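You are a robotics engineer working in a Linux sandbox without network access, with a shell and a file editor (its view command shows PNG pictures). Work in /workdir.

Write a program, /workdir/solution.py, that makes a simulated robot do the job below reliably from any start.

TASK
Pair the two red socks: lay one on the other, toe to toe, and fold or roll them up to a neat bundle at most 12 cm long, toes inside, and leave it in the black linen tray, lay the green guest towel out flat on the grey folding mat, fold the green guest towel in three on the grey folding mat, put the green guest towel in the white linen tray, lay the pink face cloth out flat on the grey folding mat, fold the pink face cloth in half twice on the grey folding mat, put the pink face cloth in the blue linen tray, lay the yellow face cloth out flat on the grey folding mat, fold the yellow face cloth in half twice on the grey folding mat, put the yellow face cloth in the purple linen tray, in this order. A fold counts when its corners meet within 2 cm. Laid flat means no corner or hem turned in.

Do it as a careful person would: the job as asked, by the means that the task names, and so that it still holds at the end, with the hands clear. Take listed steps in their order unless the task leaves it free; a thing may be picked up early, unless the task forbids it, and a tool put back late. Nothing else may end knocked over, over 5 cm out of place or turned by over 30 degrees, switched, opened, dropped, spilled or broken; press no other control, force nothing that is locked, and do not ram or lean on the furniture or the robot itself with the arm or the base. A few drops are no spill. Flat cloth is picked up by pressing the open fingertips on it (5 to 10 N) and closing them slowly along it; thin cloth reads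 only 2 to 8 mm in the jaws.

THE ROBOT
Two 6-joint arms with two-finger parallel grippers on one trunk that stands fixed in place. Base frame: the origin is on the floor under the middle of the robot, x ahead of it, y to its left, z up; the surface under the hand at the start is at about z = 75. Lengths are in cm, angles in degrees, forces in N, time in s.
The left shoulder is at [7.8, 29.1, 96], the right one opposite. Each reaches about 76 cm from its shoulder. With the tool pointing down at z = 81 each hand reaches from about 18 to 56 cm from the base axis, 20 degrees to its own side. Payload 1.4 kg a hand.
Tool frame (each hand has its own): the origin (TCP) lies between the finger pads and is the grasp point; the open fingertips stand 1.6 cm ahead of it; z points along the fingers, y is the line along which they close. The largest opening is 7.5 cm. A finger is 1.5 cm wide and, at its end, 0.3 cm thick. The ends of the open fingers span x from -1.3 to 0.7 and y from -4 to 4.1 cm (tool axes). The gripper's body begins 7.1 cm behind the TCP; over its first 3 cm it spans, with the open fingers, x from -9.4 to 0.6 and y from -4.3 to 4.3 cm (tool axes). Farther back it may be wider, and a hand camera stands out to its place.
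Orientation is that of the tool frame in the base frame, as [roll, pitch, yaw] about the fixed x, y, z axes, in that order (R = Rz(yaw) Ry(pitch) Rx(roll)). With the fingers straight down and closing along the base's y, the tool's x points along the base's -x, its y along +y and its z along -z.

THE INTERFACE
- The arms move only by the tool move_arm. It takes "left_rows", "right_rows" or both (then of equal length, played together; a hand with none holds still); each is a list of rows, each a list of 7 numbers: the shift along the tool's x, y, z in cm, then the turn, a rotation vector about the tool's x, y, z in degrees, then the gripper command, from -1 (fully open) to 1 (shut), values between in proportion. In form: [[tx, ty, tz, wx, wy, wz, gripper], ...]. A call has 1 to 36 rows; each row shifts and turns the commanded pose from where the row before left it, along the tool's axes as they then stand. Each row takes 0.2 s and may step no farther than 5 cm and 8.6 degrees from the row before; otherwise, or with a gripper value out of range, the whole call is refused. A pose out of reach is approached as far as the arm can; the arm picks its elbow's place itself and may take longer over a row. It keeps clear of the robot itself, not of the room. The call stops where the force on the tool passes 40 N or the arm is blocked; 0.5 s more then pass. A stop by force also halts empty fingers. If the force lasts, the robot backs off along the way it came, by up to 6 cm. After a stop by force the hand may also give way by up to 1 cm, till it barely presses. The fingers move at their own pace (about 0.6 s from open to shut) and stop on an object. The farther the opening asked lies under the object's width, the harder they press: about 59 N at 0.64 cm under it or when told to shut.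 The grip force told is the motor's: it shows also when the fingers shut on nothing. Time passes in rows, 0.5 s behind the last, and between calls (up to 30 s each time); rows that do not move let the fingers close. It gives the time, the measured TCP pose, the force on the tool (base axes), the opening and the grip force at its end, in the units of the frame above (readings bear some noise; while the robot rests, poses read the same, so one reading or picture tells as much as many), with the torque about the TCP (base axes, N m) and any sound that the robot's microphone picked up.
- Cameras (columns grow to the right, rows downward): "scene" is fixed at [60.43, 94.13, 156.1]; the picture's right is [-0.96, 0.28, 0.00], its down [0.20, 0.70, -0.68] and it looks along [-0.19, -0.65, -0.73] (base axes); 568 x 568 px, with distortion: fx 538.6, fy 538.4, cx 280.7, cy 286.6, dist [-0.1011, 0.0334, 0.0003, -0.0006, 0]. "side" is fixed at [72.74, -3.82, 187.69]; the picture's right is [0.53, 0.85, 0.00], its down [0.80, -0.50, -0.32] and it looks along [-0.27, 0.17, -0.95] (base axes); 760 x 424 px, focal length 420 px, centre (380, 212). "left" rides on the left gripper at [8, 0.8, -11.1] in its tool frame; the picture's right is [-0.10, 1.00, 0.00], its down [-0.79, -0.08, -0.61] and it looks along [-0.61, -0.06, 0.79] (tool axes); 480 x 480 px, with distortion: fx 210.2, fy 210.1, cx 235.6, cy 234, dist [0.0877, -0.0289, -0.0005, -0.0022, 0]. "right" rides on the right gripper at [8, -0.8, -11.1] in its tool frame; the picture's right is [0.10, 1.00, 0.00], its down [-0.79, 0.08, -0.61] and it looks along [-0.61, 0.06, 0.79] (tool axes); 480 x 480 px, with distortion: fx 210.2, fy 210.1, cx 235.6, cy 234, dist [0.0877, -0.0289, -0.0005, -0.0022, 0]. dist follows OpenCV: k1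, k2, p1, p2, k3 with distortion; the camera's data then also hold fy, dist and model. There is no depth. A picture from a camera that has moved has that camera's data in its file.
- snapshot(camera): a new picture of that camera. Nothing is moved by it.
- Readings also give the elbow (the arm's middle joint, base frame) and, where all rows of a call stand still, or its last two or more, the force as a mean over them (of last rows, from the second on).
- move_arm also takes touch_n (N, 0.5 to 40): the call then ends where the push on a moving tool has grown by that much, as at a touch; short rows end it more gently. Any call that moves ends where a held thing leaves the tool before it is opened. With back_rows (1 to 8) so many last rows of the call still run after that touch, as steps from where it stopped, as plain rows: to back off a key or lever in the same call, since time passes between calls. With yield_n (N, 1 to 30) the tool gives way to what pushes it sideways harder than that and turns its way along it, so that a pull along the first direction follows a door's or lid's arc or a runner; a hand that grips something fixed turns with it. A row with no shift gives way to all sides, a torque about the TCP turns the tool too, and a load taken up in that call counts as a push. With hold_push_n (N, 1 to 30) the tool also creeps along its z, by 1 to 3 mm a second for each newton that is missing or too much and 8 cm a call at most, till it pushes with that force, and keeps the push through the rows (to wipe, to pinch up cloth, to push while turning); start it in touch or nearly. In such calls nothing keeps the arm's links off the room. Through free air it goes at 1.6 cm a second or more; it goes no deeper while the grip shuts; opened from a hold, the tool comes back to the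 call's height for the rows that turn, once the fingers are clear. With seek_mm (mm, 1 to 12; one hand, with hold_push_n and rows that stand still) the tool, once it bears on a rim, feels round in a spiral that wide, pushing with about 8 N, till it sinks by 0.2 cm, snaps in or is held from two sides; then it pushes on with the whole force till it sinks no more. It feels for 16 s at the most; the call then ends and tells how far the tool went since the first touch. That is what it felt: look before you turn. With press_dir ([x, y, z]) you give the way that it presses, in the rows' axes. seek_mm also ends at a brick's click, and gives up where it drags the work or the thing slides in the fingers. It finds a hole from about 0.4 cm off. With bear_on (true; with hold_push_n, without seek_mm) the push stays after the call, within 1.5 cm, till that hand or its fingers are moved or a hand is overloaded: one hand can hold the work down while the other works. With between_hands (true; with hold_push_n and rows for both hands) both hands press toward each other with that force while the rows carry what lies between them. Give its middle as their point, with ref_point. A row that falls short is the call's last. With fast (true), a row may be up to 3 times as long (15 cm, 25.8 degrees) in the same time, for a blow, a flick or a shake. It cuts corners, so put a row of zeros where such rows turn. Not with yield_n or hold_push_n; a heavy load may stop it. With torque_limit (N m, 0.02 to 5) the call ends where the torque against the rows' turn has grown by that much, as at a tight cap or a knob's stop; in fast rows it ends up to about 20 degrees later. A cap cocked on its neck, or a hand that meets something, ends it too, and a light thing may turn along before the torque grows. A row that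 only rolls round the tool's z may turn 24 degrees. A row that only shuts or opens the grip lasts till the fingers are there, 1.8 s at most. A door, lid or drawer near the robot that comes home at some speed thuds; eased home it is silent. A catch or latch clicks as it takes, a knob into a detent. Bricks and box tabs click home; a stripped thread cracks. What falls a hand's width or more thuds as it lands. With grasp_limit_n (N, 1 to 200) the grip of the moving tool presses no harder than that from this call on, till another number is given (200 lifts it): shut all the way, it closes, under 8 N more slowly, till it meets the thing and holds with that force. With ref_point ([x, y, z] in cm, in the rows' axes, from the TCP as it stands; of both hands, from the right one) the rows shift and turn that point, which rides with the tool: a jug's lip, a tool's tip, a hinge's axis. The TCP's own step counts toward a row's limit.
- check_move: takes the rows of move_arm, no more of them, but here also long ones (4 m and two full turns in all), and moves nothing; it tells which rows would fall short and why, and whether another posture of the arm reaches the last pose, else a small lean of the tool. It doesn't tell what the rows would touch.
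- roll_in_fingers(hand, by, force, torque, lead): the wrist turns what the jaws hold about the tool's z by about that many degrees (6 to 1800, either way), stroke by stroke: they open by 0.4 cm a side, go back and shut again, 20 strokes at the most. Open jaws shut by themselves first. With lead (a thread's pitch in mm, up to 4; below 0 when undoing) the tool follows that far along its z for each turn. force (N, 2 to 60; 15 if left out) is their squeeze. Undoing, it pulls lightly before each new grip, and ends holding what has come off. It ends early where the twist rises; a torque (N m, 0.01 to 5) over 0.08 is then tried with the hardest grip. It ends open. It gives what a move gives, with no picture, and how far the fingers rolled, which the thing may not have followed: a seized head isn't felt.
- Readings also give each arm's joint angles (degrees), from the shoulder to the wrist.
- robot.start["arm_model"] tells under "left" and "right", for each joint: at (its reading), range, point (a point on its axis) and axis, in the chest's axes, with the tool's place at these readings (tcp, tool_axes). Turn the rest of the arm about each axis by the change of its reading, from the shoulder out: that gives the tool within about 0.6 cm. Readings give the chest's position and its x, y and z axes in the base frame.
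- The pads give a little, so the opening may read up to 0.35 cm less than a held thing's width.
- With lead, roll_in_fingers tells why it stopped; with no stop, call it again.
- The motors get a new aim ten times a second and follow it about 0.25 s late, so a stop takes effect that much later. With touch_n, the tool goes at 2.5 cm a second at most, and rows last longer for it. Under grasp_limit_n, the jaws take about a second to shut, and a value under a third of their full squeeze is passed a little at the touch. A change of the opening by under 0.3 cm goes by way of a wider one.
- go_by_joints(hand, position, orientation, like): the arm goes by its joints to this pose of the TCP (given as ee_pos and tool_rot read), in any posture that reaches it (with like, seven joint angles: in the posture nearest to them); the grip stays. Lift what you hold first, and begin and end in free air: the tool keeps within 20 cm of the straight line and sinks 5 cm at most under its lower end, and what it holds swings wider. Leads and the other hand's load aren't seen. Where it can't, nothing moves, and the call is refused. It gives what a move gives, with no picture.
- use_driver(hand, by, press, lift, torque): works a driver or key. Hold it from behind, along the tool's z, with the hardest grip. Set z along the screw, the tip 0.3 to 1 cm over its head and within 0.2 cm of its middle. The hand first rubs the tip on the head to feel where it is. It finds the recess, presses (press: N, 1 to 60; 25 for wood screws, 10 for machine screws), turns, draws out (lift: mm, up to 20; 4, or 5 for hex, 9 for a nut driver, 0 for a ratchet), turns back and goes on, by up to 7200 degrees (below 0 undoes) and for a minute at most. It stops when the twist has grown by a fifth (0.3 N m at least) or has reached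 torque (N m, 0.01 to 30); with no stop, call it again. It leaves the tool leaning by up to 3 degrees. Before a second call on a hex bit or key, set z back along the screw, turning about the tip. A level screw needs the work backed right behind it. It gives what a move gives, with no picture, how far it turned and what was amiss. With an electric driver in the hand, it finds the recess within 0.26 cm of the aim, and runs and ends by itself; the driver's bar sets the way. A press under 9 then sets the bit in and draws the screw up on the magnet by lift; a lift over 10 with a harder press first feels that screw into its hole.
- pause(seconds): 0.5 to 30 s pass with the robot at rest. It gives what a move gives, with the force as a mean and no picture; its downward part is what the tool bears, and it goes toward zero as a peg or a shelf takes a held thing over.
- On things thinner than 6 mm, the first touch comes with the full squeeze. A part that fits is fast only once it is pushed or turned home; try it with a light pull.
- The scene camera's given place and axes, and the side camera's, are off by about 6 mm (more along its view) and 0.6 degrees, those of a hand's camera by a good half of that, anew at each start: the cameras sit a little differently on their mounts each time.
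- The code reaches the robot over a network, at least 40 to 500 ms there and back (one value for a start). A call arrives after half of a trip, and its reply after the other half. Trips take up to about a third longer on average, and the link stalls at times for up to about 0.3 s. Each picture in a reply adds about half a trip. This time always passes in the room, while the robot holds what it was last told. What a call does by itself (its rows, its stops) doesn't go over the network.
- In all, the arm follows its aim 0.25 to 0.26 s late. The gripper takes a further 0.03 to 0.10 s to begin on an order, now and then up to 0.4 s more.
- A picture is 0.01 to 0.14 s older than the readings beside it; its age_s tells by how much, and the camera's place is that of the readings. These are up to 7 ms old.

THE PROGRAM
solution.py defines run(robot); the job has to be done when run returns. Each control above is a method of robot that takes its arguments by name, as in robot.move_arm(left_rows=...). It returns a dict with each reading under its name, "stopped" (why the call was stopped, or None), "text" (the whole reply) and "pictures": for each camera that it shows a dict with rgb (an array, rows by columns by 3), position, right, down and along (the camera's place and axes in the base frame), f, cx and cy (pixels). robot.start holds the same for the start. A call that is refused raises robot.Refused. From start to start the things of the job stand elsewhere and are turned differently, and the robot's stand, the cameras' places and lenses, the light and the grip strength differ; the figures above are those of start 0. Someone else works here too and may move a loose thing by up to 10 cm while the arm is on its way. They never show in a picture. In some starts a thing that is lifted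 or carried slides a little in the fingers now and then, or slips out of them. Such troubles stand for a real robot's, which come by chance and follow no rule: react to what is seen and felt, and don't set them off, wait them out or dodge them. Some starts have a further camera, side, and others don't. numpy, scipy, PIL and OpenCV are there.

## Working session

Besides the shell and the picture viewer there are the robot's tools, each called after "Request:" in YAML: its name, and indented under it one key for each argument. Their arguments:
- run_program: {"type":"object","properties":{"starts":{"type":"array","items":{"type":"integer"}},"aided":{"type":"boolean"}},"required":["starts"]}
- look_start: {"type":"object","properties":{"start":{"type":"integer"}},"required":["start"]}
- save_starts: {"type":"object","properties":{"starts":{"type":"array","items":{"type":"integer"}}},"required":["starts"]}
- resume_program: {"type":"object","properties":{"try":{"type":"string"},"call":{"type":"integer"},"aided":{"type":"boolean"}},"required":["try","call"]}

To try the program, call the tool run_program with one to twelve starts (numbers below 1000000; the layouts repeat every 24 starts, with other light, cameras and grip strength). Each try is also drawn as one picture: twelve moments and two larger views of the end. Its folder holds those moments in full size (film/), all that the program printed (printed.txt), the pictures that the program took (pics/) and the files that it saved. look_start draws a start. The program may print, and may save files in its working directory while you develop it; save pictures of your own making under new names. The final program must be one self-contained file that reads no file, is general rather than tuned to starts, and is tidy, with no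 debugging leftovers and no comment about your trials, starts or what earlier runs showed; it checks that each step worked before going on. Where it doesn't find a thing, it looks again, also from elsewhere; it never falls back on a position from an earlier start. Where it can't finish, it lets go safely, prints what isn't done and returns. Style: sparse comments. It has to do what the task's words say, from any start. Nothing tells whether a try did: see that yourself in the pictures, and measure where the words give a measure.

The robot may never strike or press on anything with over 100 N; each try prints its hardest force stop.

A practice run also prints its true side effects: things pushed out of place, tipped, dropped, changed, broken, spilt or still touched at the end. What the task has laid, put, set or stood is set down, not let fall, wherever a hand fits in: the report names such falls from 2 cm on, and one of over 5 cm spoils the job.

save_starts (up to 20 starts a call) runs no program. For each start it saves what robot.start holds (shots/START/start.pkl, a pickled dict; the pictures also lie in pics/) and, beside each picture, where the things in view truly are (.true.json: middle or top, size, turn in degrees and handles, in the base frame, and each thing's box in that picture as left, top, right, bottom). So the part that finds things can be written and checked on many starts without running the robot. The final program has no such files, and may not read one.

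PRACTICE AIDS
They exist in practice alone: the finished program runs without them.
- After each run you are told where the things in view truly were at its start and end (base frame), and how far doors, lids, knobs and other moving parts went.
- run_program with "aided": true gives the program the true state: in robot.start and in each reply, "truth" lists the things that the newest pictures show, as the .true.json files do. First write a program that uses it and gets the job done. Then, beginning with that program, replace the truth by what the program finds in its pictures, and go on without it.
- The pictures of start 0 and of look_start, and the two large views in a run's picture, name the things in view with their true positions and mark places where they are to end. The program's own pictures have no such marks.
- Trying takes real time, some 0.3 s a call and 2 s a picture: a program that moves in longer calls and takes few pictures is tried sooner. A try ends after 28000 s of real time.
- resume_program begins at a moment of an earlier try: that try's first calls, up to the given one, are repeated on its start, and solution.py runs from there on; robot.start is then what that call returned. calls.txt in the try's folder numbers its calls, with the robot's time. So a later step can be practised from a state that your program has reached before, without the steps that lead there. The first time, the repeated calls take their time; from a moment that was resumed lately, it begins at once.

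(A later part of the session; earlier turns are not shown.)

```bash
cd /workdir; cat src/d_rig.py
```

```text
# ---------------------------------------------------------------- motion

CRUISE_Z = 85.0
BLOCKED = 10.0  # plans that cost this much can't be carried out

# tilts (about x and y) and spins (about z) by which a carrying hand may depart from the axes wished for
OFFSETS = np.array(sorted(((x, y, spin) for x in range(-72, 73, 8) for y in range(-72, 73, 8) if math.hypot(x, y) < 73
                           for spin in (0, 15, -15, 30, -30, 50, -50, 75, -75)), key=norm), float)
OFFSET_TURNS = (Rotation.from_rotvec(OFFSETS * [1, 1, 0], degrees=True)
                * Rotation.from_rotvec(OFFSETS * [0, 0, 1], degrees=True)).as_matrix()


def between(a, b, t):
    return a[0] + t * (b[0] - a[0]), a[1] @ rot(t * rotvec(a[1].T @ b[1]))


def other(hand):
    return HANDS[1 - HANDS.index(hand)]


def jaws(opening):
    return 1 - 2 * min(opening, 7.5) / 7.5


def tip_pose(tip, R):
    return tip - TIP * R[..., 2], R


def parked(hand):
    yaw = 55 * SIDE[hand]
    return at(arm_base(hand) + 22 * toward(yaw), 97), tool_frame(yaw)


class Rig:
    """Moves the hands and takes pictures, all in true poses."""

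    def __init__(self, robot):
        self.robot, self.now, self.world = robot, robot.start, World()
        self.command = {h: self.reading(h) for h in HANDS}
        self.grip = {h: jaws(self.gap(h)) for h in HANDS}

    def reading(self, hand):
        R = Rotation.from_euler("xyz", self.now[hand + "_tool_rot"], degrees=True).as_matrix()
        return np.array(self.now[hand + "_ee_pos"], float), R

    def pose(self, hand):
        return self.world.true_pose(hand, self.reading(hand))

    def tip(self, hand):
        p, R = self.pose(hand)
        return p + TIP * R[:, 2]

    def aim(self, hand):
        return self.world.true_pose(hand, self.command[hand])

    def gap(self, hand):
        return self.now[hand + "_finger_gap"]

    def force(self, hand):
        return np.array(self.now.get(hand + "_mean force", self.now[hand + "_contact_force"]), float)

    def mask_arms(self, view):
        for h in HANDS:
            p, R = self.reading(h)
            if h == view.name:
                view.free[310:, 60:440] = 0
                for s in (-1, 1):
                    y = self.gap(h) / 2
                    finger = [(1.3, y - 0.5, 1.9), (1.3, y + 0.9, 1.9), (1.0, y + 2.9, -5.5), (1.0, y - 0.5, -7),
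                              (-5, y - 0.6, -7), (-1.5, y - 0.6, 1.6)]
                    uv = view.project(p + (np.array(finger) * [1, s, 1]) @ R.T)
                    cv2.fillConvexPoly(view.free, cv2.convexHull(uv[uv[:, 0] > -1e3].astype(np.int32)), 0.0)
                continue
            pts = forward(h, inverse(h, *self.pose(h)))[2]
            for uv, depth, r in zip(view.project(pts), (pts - view.pos) @ view.R[:, 2], OUTER_RADII + 0.7):
                if depth > r and uv[0] > -1e3:
                    cv2.circle(view.free, (int(uv[0]), int(uv[1])), int(view.K[0, 0] * r / depth) + 2, 0.0, -1)
        return view

    def view_of(self, name, pic, **options):
        view = self.mask_arms(View(name, pic))
        return self.world.place(view, self.reading(name) if name in HANDS else None, **options)

    def look(self, name, **options):
        return self.view_of(name, self.robot.snapshot(camera=name)["pictures"][name], **options)

    # planning

    def room(self, hand, p, R):
        """For many poses: the room left to joint limits, robot and table, and the arm's balls."""
        q = self.world.read_joints(hand, p, R)
        pts = forward(hand, q)[2]
        slack = np.minimum(q - LIMITS[:, 0], LIMITS[:, 1] - q).min(1)
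        height = (p[:, 2:] + R[:, 2] @ HAND_BALLS[:, :3].T - HAND_BALLS[:, 5]).min(1)
        return np.min([slack / 4, body_gap(hand, pts) - 1.2, height], 0), pts

    def choose(self, wishes, rise=0.0):
        """wishes: hand -> (fingertip, axes to choose from, their costs). Returns the cost and each hand's choice."""
        ranked = []
        for h, (tip, Rs, cost) in wishes.items():
            room, pts = self.room(h, *tip_pose(tip, Rs))
            if rise:
                room = np.minimum(room, self.room(h, *tip_pose(tip + rise * UP, Rs))[0])
            cost = cost + (room < 0) * (BLOCKED - 5 * room) + 0.3 * np.clip(1.5 - room, 0, 1.5)
            order = np.argsort(cost)[:120]
            ranked.append((order, cost[order], pts[order]))
        if len(ranked) == 1:
            return ranked[0][1][0], {h: ranked[0][0][0] for h in wishes}
        (ia, ca, a), (ib, cb, b) = ranked
        if arm_gaps(a[:1], b[:1]) > 3.5:
            return ca[0] + cb[0], dict(zip(wishes, (ia[0], ib[0])))
        gap = arm_gaps(a, b)
        total = ca[:, None] + cb + 0.6 * np.maximum(3.5 - gap, 0) + (gap < 1.2) * BLOCKED
        i, j = np.unravel_index(total.argmin(), total.shape)
        return total[i, j], dict(zip(wishes, (ia[i], ib[j])))

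    def route(self, paths):
        """paths: hand -> list of (fingertip, axes wished for). Returns the worst cost and poses within reach."""
        poses, last, worst = {h: [] for h in paths}, {}, 0.0
        for stops in zip(*paths.values()):
            for count in (60, len(OFFSETS)):
                offsets, wishes = OFFSETS[:count], {}
                for h, (tip, R) in zip(paths, stops):
                    cost = ((offsets / [40, 40, 45]) ** 2 + ((offsets - last.get(h, offsets)) / 40) ** 2).sum(1)
                    wishes[h] = (tip, OFFSET_TURNS[:count] @ R, cost)
                cost, chosen = self.choose(wishes)
                if cost < 0.5:
                    break
            worst = max(worst, cost)
            for h, i in chosen.items():
                last[h] = 0.7 * OFFSETS[i]
                poses[h].append(tip_pose(wishes[h][0], wishes[h][1][i]))
        return worst, poses

    def swing(self, starts, goals):
        """Poses along the joints' straight way, kept high in between, and the least room on it."""
        t, poses, pts, room = np.linspace(0, 1, 13)[:, None], {}, [], 9.0
        for h in HANDS:
            a, b = starts[h], goals.get(h, starts[h])
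            q = (1 - t) * inverse(h, *a) + t * inverse(h, *b)
            q[1:-1] = np.clip(q[1:-1], *LIMITS.T)
            p, R, _ = forward(h, q)
            ramps = [end[0][2] + 1.5 * np.linalg.norm(p[:, :2] - end[0][:2], axis=1) for end in (a, b)]
            p[:, 2] = np.maximum(p[:, 2], np.minimum(np.minimum(*ramps), CRUISE_Z + TIP))
            left, balls = self.room(h, p, R)
            pts.append(balls)
            if h in goals:
                poses[h], room = list(zip(p, R))[1:], min(room, left[1:-1].min() - min(left[0], left[-1], 0) + 0.4)
        gap = np.diag(arm_gaps(*pts))
        return poses, min(room, gap[1:-1].min() - min(gap[0], gap[-1], 4.0) + 0.5)

    # moving

    def play(self, tracks, onward=0, **options):
        """tracks: hand -> list of (position, axes, grip), one a row. Returns why it ended early, or None.
        Up to `onward` times it goes on past a row that falls short or the loss of what a hand held."""
        count, first = max(len(t) for t in tracks.values()), 0
        while first < count:
            rows = {}
            for h, track in tracks.items():
                p, R = self.command[h]
                rows[h + "_rows"] = []
                for i in range(first, min(first + 36, count)):
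                    *pose, g = track[min(i, len(track) - 1)]
                    p2, R2, _ = forward(h, self.world.read_joints(h, *pose))
                    shift, turn = R.T @ (p2 - p), rotvec(R.T @ R2)
                    share = 1 / max(1.0, norm(shift) / 4.95, norm(turn) / 8.5)
                    shift, turn = shift * share * (norm(shift) > 0.02), turn * share * (norm(turn) > 0.05)
                    rows[h + "_rows"].append([float(v) for v in (*shift, *turn, g)])
                    p, R = p + R @ shift, R @ rot(turn)
                self.command[h], self.grip[h] = (p, R), g
            self.now = self.robot.move_arm(**rows, **options)
            why = self.now["stopped"] or next((s for s in self.now["text"].split("\n") if "out of reach" in s), None)
            if not why:
                first += 36
                continue
            for h in tracks:
                self.command[h] = self.reading(h)
            row = re.search(r"row (\d+)", why)
            if not (onward and row and ("out of reach" in why or "left the tool" in why)):
                return why
            first, onward = first + max(1, int(row.group(1))), onward - 1
        return None

    def go(self, poses, step, grip=None, ease=False, **options):
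        """Straight through each hand's list of poses, at `step` cm a row at most; the hands pass theirs together."""
        ways = {h: [self.aim(h)] + p for h, p in poses.items()}
        legs = np.max([[max(norm(b[0] - a[0]) / step, norm(rotvec(a[1].T @ b[1])) / 7.8,
                            np.abs(wrap(inverse(h, *b) - inverse(h, *a)))[:3].max() / 8, 1e-3)
                        for a, b in zip(way, way[1:])] for h, way in ways.items()], 0)
        clock = np.r_[0, np.cumsum(legs)]
        marks = np.linspace(0, clock[-1], math.ceil(clock[-1]) + 1)[1:]
        if ease:
            marks = np.r_[marks[:-1], clock[-1] - marks[0] * vec(0.35, 0, 0)]
        stops = np.interp(marks, clock, np.arange(len(clock)) * (1 - 1e-9))
        return self.play({h: [(*between(way[int(s)], way[int(s) + 1], s % 1), self.grip[h] if grip is None else grip)
                              for s in stops] for h, way in ways.items()}, **options)

    def carry(self, paths, step=3.5, **options):
        """paths: hand -> list of (fingertip, axes wished for)."""
        why = self.go(self.route(paths)[1], step, onward=4, **options)
        if why and "as much as was asked" not in why:
            raise Upset(why)

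    def travel(self, goals):
        """Takes empty hands to their goals; a hand without one stands aside."""
        here, aside = {h: self.aim(h) for h in HANDS}, {h: parked(h) for h in HANDS}
        goals = {**aside, **goals}
        plans = [[goals]] + [[{h: goals[h]}, goals] for h in HANDS] + [[{h: aside[h]}, goals] for h in HANDS]
        best = (-1e9, None)
        for plan in plans + [[aside, goals]] + [[{h: aside[h]}, aside, {h: goals[h]}, goals] for h in HANDS]:
            state, legs = dict(here), []
            for leg in plan:
                leg = {h: g for h, g in leg.items() if norm(g[0] - state[h][0]) + norm(g[1] - state[h][1]) > 0.05
                       and not (g is aside[h] and norm(g[0] - state[h][0]) < 3)}
                if leg:
                    legs.append(self.swing(state, leg))
                    state.update(leg)
            room = min((leg[1] for leg in legs), default=0.0)
            if room > best[0]:
                best = (room, legs)
            if room >= 0:
                break
        for poses, _ in best[1]:
            why = self.go(poses, 4.4, OPEN, ease=True, onward=3)
            if why:
                return why
        return None
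```

```bash
cd /workdir; cat src/f_hands.py
```

```text
# ---------------------------------------------------------------- handling cloth

HOVER = 4.0
EMPTY_GAP = 0.09
FINGER_EDGES = np.array([(x, 0.3 + 0.31 * back, -back) for back in (0, 1.6, 3.2, 5.1, 7.1) for x in (0.7, -1.3 - 0.46 * back)])
BODY_EDGES = np.array(list(itertools.product((0.6, -4.4, -9.4), (-4.8, 4.8), (-8.7, -11.7))))
TRAY_SIZES = {"black": (16.0, 16.0), "white": (30.0, 17.2), "blue": (15.8, 15.8), "purple": (15.8, 15.8)}


def spaced(points, step=7.0):
    """The polyline after its first point, with no leg longer than `step`."""
    return [p for a, b in zip(points, points[1:]) for p in np.linspace(a, b, math.ceil(norm(b - a) / step + 1e-6) + 1)[1:]]


def cheapest(plans):
    return min(plans, key=lambda plan: plan[0])


class Spot:
    """Where to pinch: one finger lands on `point`, on so many layers, the other `opening` farther toward the heading
    `out`, which may be missed by `give` degrees. The cloth there is to go to `ends`, turned by `turn`, and flipped if
    `over`. The outer finger dips by `dip` degrees, to get under the cloth's edge. `mark` is a corner to aim by, `haul`
    how far the whole piece is drawn along first, and `least` the opening at which the fingers stop."""

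    def __init__(self, point, out, give, opening, layers=1, dip=4.0, ends=None, turn=0.0, over=False, mark=None,
                 haul=(0, 0), least=0.0, slide=0.0, push=None, squeeze=9.0):
        self.point, self.out, self.give, self.opening, self.layers, self.dip = point, out, give, opening, layers, dip
        self.ends, self.turn, self.over = point if ends is None else ends, turn, over
        self.mark, self.haul, self.least, self.slide = mark, vec(*haul), least, slide
        self.push, self.squeeze = push or 3.0 + layers, squeeze
        self.gap, self.drop = opening / math.cos(math.radians(dip)), opening / 2 * math.tan(math.radians(dip))
        self.height = max(self.drop + 0.35 * (dip > 12), 0.45 * layers - 0.1 - self.drop)

    def spin(self, out):
        """How far a hand that closed along `out` has to turn."""
        return self.turn - (out - self.out) * (2 if self.over else 1)

    def choices(self, hand, crowding):
        """Fingertip places, axes, costs and closing headings."""
        off, side, lean = (a.ravel() for a in np.meshgrid(
            np.linspace(-self.give, self.give, 2 * math.ceil(self.give / 12) + 1), (90, -90),
            (0, 7, -7, 14, -14, 21, -21, 27, 32, 37, 41)))
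        out = self.out + off
        yaw, ways = out + side, np.c_[np.cos(np.radians(out)), np.sin(np.radians(out))]
        tips, Rs = raised(self.point + ways * (self.slide or self.opening / 2), MAT_Z + self.height), tipped(-ways, self.dip) @ tool_frame(yaw, lean)
        edges = np.concatenate([(FINGER_EDGES + (0, self.gap / 2, 0)) * (1, s, 1) for s in (1, -1)] + [BODY_EDGES])
        twist = wrap(yaw - heading(self.point - arm_base(hand)))
        later = twist + self.spin(out) + heading(self.point - arm_base(hand)) - heading(self.ends - arm_base(hand))
        cost = (0.5 * (off / max(self.give, 12)) ** 2 + (lean / 35) ** 2 + (twist / 200) ** 2
                + (np.maximum(np.abs(later) - 95, 0) / 40) ** 2 + crowding(tips[:, None] + edges @ Rs.swapaxes(1, 2) + 0.25 * edges * UP))
        return tips, Rs, cost, out


class Grip:
    """How a hand takes hold of a spot."""

    def __init__(self, spot, tip, axes, out):
        self.spot, self.tip, self.axes, self.out = spot, tip, axes, out
        self.ends, self.yaw = spot.ends, heading(-perp(axes[:2, 1]))

    def turned(self, share):
        """Upright axes after that share of the turn that the spot asks for."""
        return tool_frame(self.yaw + share * self.spot.spin(self.out))


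class Hands(Rig):
    """Looks at cloth and trays, pinches cloth and lets it go."""

    def __init__(self, robot):
        super().__init__(robot)
        self.trays = {colour: Tray(colour, size) for colour, size in TRAY_SIZES.items()}
        self.looks, self.other_cloth, self.missed, self.doubts = {h: 0 for h in HANDS}, [], [], 0
        self.stacked = []  # where the cloth's corners were last laid on each other

    def on_mat(self, x, y):
        return self.world.x[:2] + toward(self.world.x[2]) * x + toward(self.world.x[2] + 90) * y

    def overhang(self, pts):
        rel = (pts - self.world.x[:2]) @ rot([0, 0, self.world.x[2]])[:2, :2]
        return (np.abs(rel) - np.array(MAT_SIZE) / 2).max(-1)

    def found_trays(self):
        return [tray for tray in self.trays.values() if tray.centre is not None]

    def tray_room(self, pts):
        return np.min([np.full(pts.shape[:-1], 99.0)] + [tray.beyond(pts) for tray in self.found_trays()], 0)

    def crowding(self, edges):
        """The cost of putting a hand down, for many sets of points on it."""
        low, room = edges[..., 2] < RIM_Z + 0.5, self.tray_room(edges[..., :2])
        cost = BLOCKED * ((low & (room < 0.6)).any(1) & (low & (room > -1.1)).any(1))
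        for patch in self.other_cloth:
            solid = cv2.dilate(cv2.erode(patch.value, np.ones((5, 5))), np.ones((9, 9)))
            cost = cost + 6.0 * (low & (patch.at(edges[..., :2], solid) > 0.3)).any(1)
        return cost

    # looking

    def get_bearings(self):
        """Finds the mat, which the cameras are set by, and the trays."""
        pictures = self.robot.start["pictures"]
        if self.world.find_mat([self.mask_arms(View("scene", pictures["scene"]))]) < 0.25:
            self.travel({})
            pictures = {name: self.robot.snapshot(camera=name)["pictures"][name] for name in ("scene",) + HANDS}
            if self.world.find_mat([self.mask_arms(View(*item)) for item in pictures.items()]) < 0.12:
                raise Failed("can't find the grey folding mat")
        views = [self.view_of(name, pictures[name], tips=name in HANDS) for name in ("scene",) + HANDS]
        for tray in self.trays.values():
            self.spot_tray(tray, views[:1])

    def viewpoint(self, pts, heights):
        """The hand and pose that show these places best."""
        yaw, lean, z = (a.ravel() for a in np.meshgrid(np.arange(-150, 151, 15.0), (0, 6, 12, 19, 27, 36), heights))
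        Rs, ahead = tool_frame(yaw, lean), np.c_[np.cos(np.radians(yaw)), np.sin(np.radians(yaw))]
        camera = Rs @ vec(8, 0, -11.1 - TIP)
        near, far = ((z - TIP + camera[:, 2] - MAT_Z) * np.tan(np.radians(lean + a)) for a in (-7, 28))
        across = ahead[:, ::-1] * [-1, 1]
        u, v = ahead @ pts.T, across @ pts.T
        place = (ahead * (u.max(1) + u.min(1) - near - far)[:, None] + across * (v.max(1) + v.min(1))[:, None]) / 2
        tips = np.c_[place - camera[:, :2], z - TIP]
        cost = 0.25 * np.maximum(np.ptp(u, axis=1) - (far - near), 0) + (lean / 20) ** 2 + np.abs(heights[0] - z) / 20
        options = []
        for h in HANDS:
            turn = np.degrees(np.arccos(np.clip(((Rs * self.aim(h)[1]).sum((1, 2)) - 1) / 2, -1, 1)))
            effort = turn / 300 + np.linalg.norm(tips - self.aim(h)[0], axis=1) / 120
            total, chosen = self.choose({h: (tips, Rs, cost + effort)})
            options.append((total, h, tip_pose(tips[chosen[h]], Rs[chosen[h]])))
        return min(options, key=lambda o: o[0])[1:]

    def view_over(self, pts, heights=(104, 101, 97)):
        hand, pose = self.viewpoint(pts, heights)
        self.travel({hand: pose})
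        self.looks[hand] += 1
        return self.look(hand, tips=self.looks[hand] < 3 and self.gap(hand) > 7.3)

    def sweep(self):
        """Ever more views of the table: the fixed camera's, then those of the hands from above."""
        views = [self.look("scene")]
        yield views
        for shift in ((0, 0), (26, 18), (26, -18), (0, -34), (0, 42), (30, 40)):
            views.append(self.view_over(rectangle(self.on_mat(*shift), 0, (26, 36))))
            yield views

    def spot_tray(self, tray, views):
        score, *place = tray.locate(views, self.on_mat(12, 25), 42)
        if score > 0.2:
            tray.centre, tray.yaw = place
        return score > 0.2

    def find_tray(self, colour):
        tray, views = self.trays[colour], self.sweep()
        while True:
            for _ in range(2 * (tray.centre is not None)):
                before, view = tray.centre, self.view_over(tray.corners(3))
                seen = tray.update([view])
                self.robot.keep("tray", [view]); self.robot.say("tray", colour, seen, tray.centre, tray.yaw, self.robot.tray_error(tray))  #DEV
                if not seen:
                    break
                if norm(tray.centre - before) < 5:
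                    return tray
            if not any(self.spot_tray(tray, more) for more in views):
                raise Failed(f"can't find the {colour} linen tray")

    def search(self, colour):
        """Pieces of that colour anywhere on the table."""
        middle = self.on_mat(8, 8)
        for views in self.sweep():
            found = [o for o in Patch(views, colour, middle, 58, CLOTH_Z + 1, 0.5).outlines(20)
                     if 12 < o.centre[0] < 82 and o.centre[1] < middle[1] + 52]
            if found:
                return found
        raise Failed(f"can't find anything {colour}")

    def survey(self, colour, around=None, z=CLOTH_Z):
        """Whole outlines of the pieces of that colour, looked for first around the given places."""
        for attempt in range(3):
            if around is None or attempt:
                found = self.search(colour)
                around = np.concatenate([o.pts for o in found if o.area > 0.3 * found[0].area])
            views, centre, focus = [], (around.max(0) + around.min(0)) / 2, around
            for _ in range(3):
                views.append(self.view_over(focus))
                found = Patch(views, colour, centre, 40, z).outlines()
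                found = [o for o in found if o.area > 0.25 * found[0].area and o.distance(around).min() < 20]
                hidden = [o.hidden for o in found if len(o.hidden) > 3]
                if not hidden:
                    break
                focus = np.concatenate([h + d for h in hidden for d in rectangle(vec(0, 0), 0, (10, 10))])
            if found:
                self.other_cloth = [Patch(views, c, centre, 40, CLOTH_Z, 0.5) for c in CLOTH_COLOURS if c != colour]
                for tray in self.found_trays():
                    if tray.beyond(found[0].pts).min() < 8:
                        tray.update(views, 0.4)
                self.robot.keep(colour, views, found)  #DEV
                return found
        raise Failed(f"can't get a look at anything {colour}")

    # pinching

    def misses(self, point):
        return sum(norm(point - p) < 4.5 for p in self.missed)

    def plan_pinch(self, spots):
        """The cost, and each hand's grip."""
        choices = {h: spot.choices(h, self.crowding) for h, spot in spots.items()}
        cost, chosen = self.choose({h: c[:3] for h, c in choices.items()}, rise=HOVER)
        return cost, {h: Grip(spots[h], choices[h][0][i], choices[h][1][i], choices[h][3][i]) for h, i in chosen.items()}

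    def reach_down(self, outline, grips, hover):
        """Sets the open fingers down after a close look at each spot. False if the cloth has moved or they are stopped."""
        if self.travel({h: tip_pose(g.tip + hover * UP, g.axes) for h, g in grips.items()}):
            self.missed += [g.spot.point for g in grips.values()]
            return False
        downs, patch = {}, outline.patch
        for h, g in grips.items():
            close = Patch([self.look(h, own=False)], patch.colour, g.tip[:2], 8, patch.z)
            shift, off = patch.shift_to(close, g.tip[:2])
            self.robot.keep("close", close.views); self.robot.say("close", h, shift, off, "yaw/lean", g.yaw, math.degrees(math.acos(min(1, -g.axes[2, 2]))))  #DEV
            if off > 0.15 or norm(shift) > 2.7:
                shift, self.doubts = 0 * shift, self.doubts + 1
                if self.doubts < 3:
                    return False
            self.command[h] = self.reading(h)
            downs[h] = [(*tip_pose(g.tip + at(shift, hover * t), g.axes), jaws(g.spot.gap)) for t in (0.75, 0.47, 0.2, 0)]
        self.doubts = 0
        if self.play(downs) or any(g.spot.dip > 12 and self.tip(h)[2] > g.tip[2] + 1.4 for h, g in grips.items()):
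            self.missed += [g.spot.point for g in grips.values()]
            self.let_go(grips)
            return False
        self.robot.say("down", *[x for h in grips for x in (self.tip(h), self.force(h))])  #DEV
        return True

    def bear_down(self, tracks, push, **options):
        """Plays tracks that press on the cloth, and notes where that has left the hands."""
        why = self.play(tracks, onward=2, hold_push_n=push, **options)
        for h in tracks:
            p = self.reading(h)[0]
            self.command[h] = at((p + self.command[h][0]) / 2, p[2] - 0.4), self.command[h][1]
        return why

    def nip(self, grips):
        """The outer finger sweeps the edge up against the inner one."""
        tracks, shares = {}, np.r_[0, 0, 0, np.linspace(0, 1, 6 + 3 * any(g.spot.dip > 12 for g in grips.values())), 1, 1, 1]
        for h, g in grips.items():
            (p, R), grip = self.aim(h), self.grip[h]
            sweep, fall = -toward(g.out) * (g.spot.dip != 0) * g.spot.opening / 2, max(g.spot.drop - 0.15 * g.spot.layers, 0.0)
            tracks[h] = [(p + at(sweep * a, -min(abs(g.spot.drop) * a, fall)), R, grip + (jaws(g.spot.least) - grip) * b)
                         for a, b in zip(shares[1:], shares)]
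        return self.bear_down(tracks, max(g.spot.push for g in grips.values()), grasp_limit_n=g.spot.squeeze)

    def scoop(self, grips):
        """The outer finger slides in under all layers, like a spatula, before the jaws close."""
        (h, g), = grips.items()
        (p, R), slide = self.aim(h), at(toward(g.out), 0) * g.spot.slide
        track = [(p - slide * t, R, self.grip[h]) for t in np.r_[0, 0, 0, np.linspace(0, 1, 7), 1]]
        why = self.bear_down({h: track}, self.robot.vary("spush", 3.0), press_dir=[float(v) for v in -R[2]])
        self.robot.say("slid", self.tip(h) - g.tip, self.force(h)); self.robot.track("slid", h); self.robot.extra_look(grips)  #DEV
        closing = np.r_[np.linspace(self.grip[h], jaws(0.3), 6)[1:], [jaws(0.3)] * 3]
        return why or self.play({h: [(*self.aim(h), grip) for grip in closing]}, grasp_limit_n=g.spot.squeeze)

    def pinch(self, outline, grips, hover=HOVER):
        """Takes the grips. False, with open hands, if missed."""
        if not self.reach_down(outline, grips, hover):
            return False
        why = self.scoop(grips) if any(g.spot.slide for g in grips.values()) else self.nip(grips)
        for h, g in grips.items():
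            g.tip = self.tip(h)
        self.robot.pinched(grips)  #DEV
        if not why and self.holding(grips):
            self.missed = []
            return True
        self.missed += [g.spot.point for h, g in grips.items() if why or not self.holding([h])]
        self.let_go(grips)
        return False

    def holding(self, hands):
        return all(self.grip[h] > 0.85 and self.gap(h) > EMPTY_GAP and self.now[h + "_gripper_force"] > 2 for h in hands)

    def let_go(self, hands, opening=3.0, away=None, rise=5.0):
        """Opens the fingers, draws each hand `away` level with the cloth, and lifts it along its pads."""
        paths, grips = {}, {}
        for h in hands:
            (p, R), shift = self.aim(h), away[h] if away else vec(0, 0)
            back = rise * (UP - R[:, 1] * R[2, 1]) / (1 - R[2, 1] ** 2)
            paths[h] = [(p + TIP * R[:, 2] + at(shift * a, 0) + back * b, R) for a, b in ((0.5, 0), (1, 0.06), (1, 0.3), (1, 0.65), (1, 1))]
            grips[h] = min(self.grip[h], jaws(opening + self.gap(h) * (self.grip[h] > 0.85)))
        ways = self.route(paths)[1]
        self.play({h: [(*pose, grips[h]) for pose in [self.aim(h)] * 2 + ways[h]] for h in hands}, onward=2)

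    def stand_down(self):
        """Sets down whatever is still held and takes the hands out of the way."""
        for h in HANDS:
            if self.holding([h]):
                tip, place = self.tip(h), self.on_mat(0, 12 * SIDE[h])
                way = [tip, at(tip, max(tip[2], CRUISE_Z)), at(place, CRUISE_Z), at(place, MAT_Z + 3)]
                way = way if self.overhang(tip[:2]) > 0 else [tip, at(tip, MAT_Z + 3)]
                self.go(self.route({h: [(p, self.aim(h)[1]) for p in spaced(way)]})[1], 2.0, onward=4)
            if self.grip[h] > 0.85 or self.tip(h)[2] < CRUISE_Z - 5:
                self.let_go([h], 7.0)
        self.travel({})
```

```bash
cd /workdir; cat src/h_fold.py
```

```text
# ---------------------------------------------------------------- folding and putting away

BITE = 2.6  # from the cloth's edge to the inner finger
LAYER = 0.55
SKEWS = (10, 30, 45, 60, 75)  # how far from square to the edge the fingers may close on a corner
HAUL_Z, HAUL_SLACK = 12.0, 4.9  # a towel hauled at this height trails by that much


def arcs(grips, height, arc, count=9):
    """For each grip the way over to where it ends, `height` above the mat."""
    paths = {}
    for h, g in grips.items():
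        start = g.tip + at(g.spot.haul, 0)
        way = at(g.ends, MAT_Z + height) - start
        paths[h] = [(start + way * (1 - math.cos(t)) / 2 + UP * arc * norm(way) / 2 * math.sin(t), g.turned(t / math.pi))
                    for t in np.linspace(0, math.pi, count + 1)[1:]]
        if norm(g.spot.haul):
            lifts = [(g.tip + UP * 7 + at(unit(way) * 2.5, 0), 0), (start + UP * HAUL_Z + at(unit(way) * HAUL_SLACK, 0), 0),
                     (start + UP * 7.5 + at(unit(way) * 3.2, 0), 0.15)]
            paths[h][:count // 3 - 1] = [(p, g.turned(t)) for p, t in lifts]
    return paths


def corner_facing(quad, way):
    return int((quad @ way).argmax())


class Folder(Spreader):
    """Folds linen and lays it into its tray."""

    def plan_over(self, spots):
        """Cost and grips for turning these spots over, with either hand at each."""
        plans = []
        for hands in (HANDS, HANDS[::-1]):
            cost, grips = self.plan_pinch(dict(zip(hands, spots)))
            plans.append((cost if cost >= BLOCKED else cost + self.route(arcs(grips, 1.2, 0.6, 3))[0], grips))
        return cheapest(plans)

    def plan_fold(self, quad, k, goals, layers=1, haul=0.0):
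        """Cost, grips and outward heading for laying the corners of side k on their goals, after a haul toward that side."""
        (a, b, c, d), out, across = np.roll(quad, -k, 0), outward(quad)[k], unit(goals[1] - goals[0])
        best = (9 * BLOCKED, None)
        for skews in sorted(itertools.product(SKEWS, repeat=2), key=sum):
            if sum(skews) / 40 >= best[0]:
                break
            spots = []
            for s, corner, goal, mark, skew in zip((1, -1), (a, b), goals, (d, c), skews):
                bite = BITE + 0.4 * self.misses(corner)
                spots.append(Spot(corner + bite * (s * unit(b - a) - out), heading(out) - s * skew, 6,
                                  bite / np.abs(toward(skew)).max() + 1.0, layers, 4.0 if layers == 1 else 18.0,
                                  goal + bite * (s * across - perp(across)) + haul * out, 2 * s * skew, True, mark, haul * out))
            cost, grips = self.plan_over(spots)
            best = cheapest([best, (cost + sum(skews) / 40, grips)])
        return (*best, out)

    def plan_narrow_fold(self, quad, way, crease):
        """The same for one hand and the short, double side that faces `way`; it is taken near its open corner."""
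        k = side_facing(quad, way)
        (a, b, c, d), out = np.roll(quad, -k, 0), outward(quad)[k]
        corner, along, goal = min(((a, unit(b - a), d), (b, unit(a - b), c)), key=lambda end: end[0] @ crease)
        bite, inset = BITE + 0.1 + 0.4 * self.misses(corner), self.robot.vary("inset", 2.2, 3.2)
        spot = Spot(corner + inset * along - bite * out, heading(out), 6, bite + 1.0, 2, 18.0,
                    goal + (inset - self.robot.vary("wide", 0.3, 0.9)) * along + (bite - self.robot.vary("past", 0.4, 0.9)) * out,
                    over=True, mark=goal, least=0.25)
        return (*self.plan_over([spot]), out)

    def drift(self, outline, grips):
        """How far the cloth under each hand's goal has been dragged, seen with the flap in the air."""
        cameras = list(grips) + ["scene"] * any(norm(g.spot.haul) > 0 for g in grips.values())
        views, shifts = [self.look(name, **({"own": False} if name in HANDS else {})) for name in cameras], {}
        for h, g in grips.items():
            close = Patch(views if len(views) > len(grips) else views[cameras.index(h):][:1], outline.patch.colour,
                          g.spot.mark + g.spot.haul, 6, outline.patch.z)
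            close.origin = close.origin - g.spot.haul
            shift, off = outline.patch.shift_to(close, g.spot.mark, 3.5 + 1.5 * (norm(g.spot.haul) > 0))
            self.robot.say("drift", h, shift, off, close.seen.mean())  #DEV
            if off < 0.08 and close.at(rectangle(g.spot.mark, 0, (3, 3)), close.seen.astype(np.float32)).min() > 0.5:
                shifts[h] = shift
        self.robot.keep("drift", views); self.robot.drifted(outline, grips, shifts)  #DEV
        return {h: at(shifts.get(h, next(iter(shifts.values()), (0, 0))), 0) for h in grips}

    def turn_over(self, outline, grips, height, arc):
        if not self.pinch(outline, grips):
            return False
        paths = arcs(grips, height, arc)
        if all(g.spot.mark is not None for g in grips.values()):
            self.carry({h: path[:-3] for h, path in paths.items()}, 2.5)
            paths = {h: [(p + shift, R) for p, R in paths[h][-3:]] for h, shift in self.drift(outline, grips).items()}
        self.carry(paths, 2.5)
        self.robot.say("over", *[x for h in grips for x in (self.tip(h) - paths[h][-1][0], self.force(h), self.gap(h))]); self.robot.ended(outline, grips)  #DEV
        self.robot.extra_look(grips)  #DEV
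        self.let_go(grips, 3.0)
        self.stacked = [g.spot.mark + g.spot.haul for g in grips.values() if g.spot.mark is not None]
        return True

    def inspect(self, linen, around, size, layers, stage):
        """The piece's outline, if it is a neat rectangle of that size."""
        outline = self.survey(linen.colour, around, CLOTH_Z + 0.25 * (layers - 1))[0]
        quad = outline.quad()
        neat = outline.misfit(quad) < 1.2 + self.slack and off_square(quad, size) < 1.8 + self.slack
        neat = self.robot.note(stage, linen, outline, neat, size=size)  #DEV
        if not neat:
            raise Upset(f"the {linen.name} lies askew")
        return outline

    def fold(self, linen, outline, plan, layers, sizes, stage):
        """Makes the fold that `plan` finds for the piece's corners. Returns the outline and the way the crease faces."""
        self.robot.fresh()  #DEV
        for _ in range(4):
            cost, grips, crease = plan(outline.quad())
            self.robot.planned(stage, linen, outline, cost, grips, crease)  #DEV
            if cost >= BLOCKED:
                break
            if self.turn_over(outline, grips, 0.75 + LAYER * layers[0], 0.55 + 0.05 * (len(grips) == 1)):
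                middle = np.mean([g.ends for g in grips.values()], 0)
                hauled = outline.pts + next(iter(grips.values())).spot.haul
                return self.inspect(linen, hauled[(hauled - middle) @ crease < 11], sizes[1], layers[1], stage), crease
            outline = self.inspect(linen, outline.pts, sizes[0], layers[0], "again")
        raise Upset(f"can't get hold of the {linen.name}")

    def fold_in_four(self, linen, outline):
        """Returns the outline, its size and layers, and the ways that the sides face by which it may be lifted, with a cost."""
        whole, half, quarter = (np.divide(linen.size, parts) for parts in ((1, 1), (1, 2), (2, 2)))
        side = toward(self.world.x[2] + 90)

        def first(quad):
            # set off toward the side that stays put, the top layer comes out even when it has gone round the second fold
            k = side_facing(quad, toward(self.world.x[2]))
            goals = np.roll(quad, -k, 0)[:1:-1] + self.robot.vary("tuck", 1.0, 1.3) * side + self.robot.vary("short", 0.0, 0.3) * outward(quad)[k]
            return self.plan_fold(quad, k, goals)

        def second(quad):
            plans = [self.plan_narrow_fold(quad, s * side, crease) for s in (-1, 1)]
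            return plans[0] if plans[0][0] < BLOCKED else plans[1]

        outline, crease = self.fold(linen, outline, first, (1, 2), (whole, half), "half")
        self.robot.corner_looks(outline, [-crease + s * side for s in (1, -1)])  #DEV
        outline, spine = self.fold(linen, outline, second, (2, 4), (half, quarter), "quarter")
        self.robot.corner_looks(outline, [-crease - spine])  #DEV
        return outline, quarter, 4, ((-spine, 0.0), (-crease, 1.5), (spine, 4.0), (crease, 5.0))

    def fold_in_three(self, linen, outline):
        whole, part, third = (np.multiply(linen.size, (share, 1)) for share in (1, 2 / 3, 1 / 3))
        inward = toward(self.world.x[2] - math.copysign(90, self.world.x[1]))

        def haul(quad, k, flap):
            """How far to draw the towel in for both hands to reach its outer end, with the crease still on the mat."""
            ends = (quad - self.on_mat(0, 0)) @ inward
            return min(max(np.abs(quad[:, 1]).max() - 17, 4.0), MAT_SIZE[1] / 2 - 2 - (ends.max() - flap))

        def first(quad):
            k = side_facing(quad, inward)
            a, b, c, d = np.roll(quad, -k, 0)
            goals = np.array([d, c]) + outward(quad)[k] * (third[0] + self.robot.vary("short", 0.8))
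            return self.plan_fold(quad, k, goals, 1, haul(quad, k, third[0] - 0.4))

        def second(quad):
            plans = []
            for layers, way in ((1, -crease), (2, crease)):
                k = side_facing(quad, way)
                goals = np.roll(quad, -k, 0)[:1:-1] + outward(quad)[k] * self.robot.vary("short", 0.3)
                plans.append(self.plan_fold(quad, k, goals, layers, haul(quad, k, third[0]) * (layers - 1)))
                if plans[-1][0] < BLOCKED:
                    break
            return plans[-1]

        outline, crease = self.fold(linen, outline, first, (1, 2), (whole, part), "part")
        outline, spine = self.fold(linen, outline, second, (2, 3), (part, third), "third")
        self.robot.corner_looks(outline, [-spine + s * perp(spine) for s in (1, -1)])  #DEV
        return outline, third, 3, ((perp(spine), 0.0), (-perp(spine), 0.0))

    def plan_stow(self, quad, handles, layers, tray):
        """Cost, grips, the heading along which to lay the piece into the tray, and how much of it hangs."""
        plans, k = [], sides(quad).argmax()
        lie = heading(quad[(k + 1) % 4] - quad[k] + quad[(k + 2) % 4] - quad[(k + 3) % 4])
        for (facing, penalty), dip, side in itertools.product(handles, (42, 34, 26), range(0, 4, 1 + (tray.size[0] > tray.size[1]))):
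            k, penalty = side_facing(quad, facing), penalty + (42 - dip) / 10
            edge, out, opening = np.roll(quad, -k, 0)[:2].mean(0), outward(quad)[k], 6.0 * toward(dip)[0]
            shortest, bite = wrap(tray.yaw + 90 * side - lie), self.robot.vary("sbite", 4.0, 4.6) + 0.4 * self.misses(edge)
            for h, turn in itertools.product(HANDS, (shortest, shortest - math.copysign(360, shortest))):
                spot = Spot(edge - bite * out, heading(out), 8, opening, layers, dip, turn=turn, slide=bite + 1 - opening / 2)
                way = heading(out) + turn
                spot.ends = tray.centre + rot([0, 0, turn])[:2, :2] @ (spot.point - quad.mean(0)) + self.robot.vary("ahead", 0.3) * toward(way)
                if abs(turn) < 230 and norm(spot.ends - arm_base(h)) < 70 and all(penalty < plan[0] for plan in plans):
                    cost, grips = self.plan_pinch({h: spot})
                    R, hang = grips[h].turned(1), ((spot.point - quad) @ out).max()
                    cost += 2 * self.route({h: [(at(spot.ends - toward(way) * hang, MAT_Z + hang + 5), R),
                                                (at(spot.ends, MAT_Z + 1.5), tipped(toward(way), -20) @ R)]})[0]
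                    plans.append((cost + penalty + abs(turn) / 180, grips, way, hang))
        return cheapest(plans + [(99.0, None, 0.0, 0.0)])

    def moved_tray(self, hand, tray):
        """How far the tray has been turned, if it was moved, judged from the hand that hovers over it and the fixed camera."""
        centre, yaw = tray.centre, tray.yaw
        views = [self.look(hand), self.look("scene")]
        seen = tray.update(views)
        self.robot.keep("recheck", views); self.robot.say("recheck", seen, tray.centre - centre, self.robot.tray_error(tray))  #DEV
        if not seen or norm(tray.centre - centre) < 2.5:
            tray.centre, tray.yaw = centre, yaw
        return wrap(tray.yaw - yaw, 90)

    def lay_in(self, grips, tray, way, hang, layers):
        """Peels the piece off the mat, carries it hanging and lays it into the tray, trailing."""
        (h, grip), = grips.items()
        back, top = at(toward(grip.out + 180), 0), MAT_Z + hang + 5.5
        drag, ends = self.robot.vary("drag", 0.5) + hang / 25, grip.ends - tray.centre
        peel = self.robot.vary("peel", 0.6)
        up = [grip.tip + (peel * back + UP) * hang * t for t in (0.3, 0.6, 0.9)]
        over = spaced([up[-1], at(up[-1], top), at(grip.ends - toward(way) * (hang + drag - 1), top)])
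        shares = np.r_[[0] * len(up), np.linspace(0, 1, len(over))]
        self.carry({h: [(p, grip.turned(t)) for p, t in zip(up + over, shares)]}, 3.5)
        turn = self.moved_tray(h, tray)
        self.robot.track("hang", h)  #DEV
        ahead, R = at(toward(way + turn), 0), rot([0, 0, turn]) @ grip.turned(1)
        R2 = tipped(ahead[:2], -self.robot.vary("tilt", 20)) @ R
        end = at(tray.centre, MAT_Z + 0.6 + 0.25 * layers) + rot([0, 0, turn]) @ at(ends, 0)
        run, fall = ahead * (hang + drag - 1), UP * (hang - 1)
        down = [(at(end - run, top), R)] + [(end - run * (1 - t - 0.3 * t * (1 - t)) + fall * (1 - t + 0.3 * t * (1 - t)),
                                             between((end, R), (end, R2), t)[1]) for t in np.linspace(0, 1, 6)]
        self.carry({h: down}, 2.0)
        self.robot.say("in", self.tip(h) - end, self.force(h), self.gap(h)); self.robot.track("laid", h); self.robot.extra_look(grips)  #DEV
        self.let_go(grips, self.robot.vary("open", 2.0, 3.5))

    def stow(self, linen, outline, size, layers, handles):
        tray = self.find_tray(linen.tray)
        self.robot.fresh()  #DEV
        for _ in range(4):
            cost, grips, way, hang = self.plan_stow(outline.quad(), handles, layers, tray)
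            self.robot.planned("stow", linen, outline, cost, grips, toward(way))  #DEV
            if cost >= 2 * BLOCKED:
                raise Failed(f"can't bring the {linen.name} to the {linen.tray} linen tray")
            self.robot.say("handle", *[x for g in grips.values() for x in (g.out, g.spot.dip, g.spot.turn)])  #DEV
            if self.pinch(outline, grips):
                self.stacked = []
                self.robot.track("shut", *grips); self.robot.extra_look(grips)  #DEV
                self.lay_in(grips, tray, way, hang, layers)
                outline = self.inspect(linen, tray.corners(), size, layers, "stowed")
                self.robot.track("stowed", *grips); self.robot.say("placed", (outline.centre - tray.centre) @ toward(way), (outline.centre - tray.centre) @ toward(way + 90), tray.beyond(outline.pts).max())  #DEV
                self.robot.corner_looks(outline, [toward(way + a) for a in (45, -45)] if layers == 3 else [toward(way + 45 * np.sign(cross(*[handles[i][0] for i in (0, 1)])))])  #DEV
                if tray.beyond(outline.pts).max() < 1.0 + self.slack:
                    return
                break
            outline = self.inspect(linen, outline.pts, size, layers, "again")
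        raise Upset(f"the {linen.name} isn't in its tray")

    def do_linen(self, linen):
        fold = self.fold_in_three if linen.size[0] > linen.size[1] else self.fold_in_four
        for attempt, self.slack in enumerate((0.0, 0.0, 0.0, 0.3, 0.6, 1.0)):
            try:
                return self.stow(linen, *fold(linen, self.lay_out(linen, attempt > 0)))
            except Upset as upset:
                self.robot.say("UPSET", upset)  #DEV
                self.stand_down()
        raise Failed(f"the {linen.name} won't fold neatly")
```

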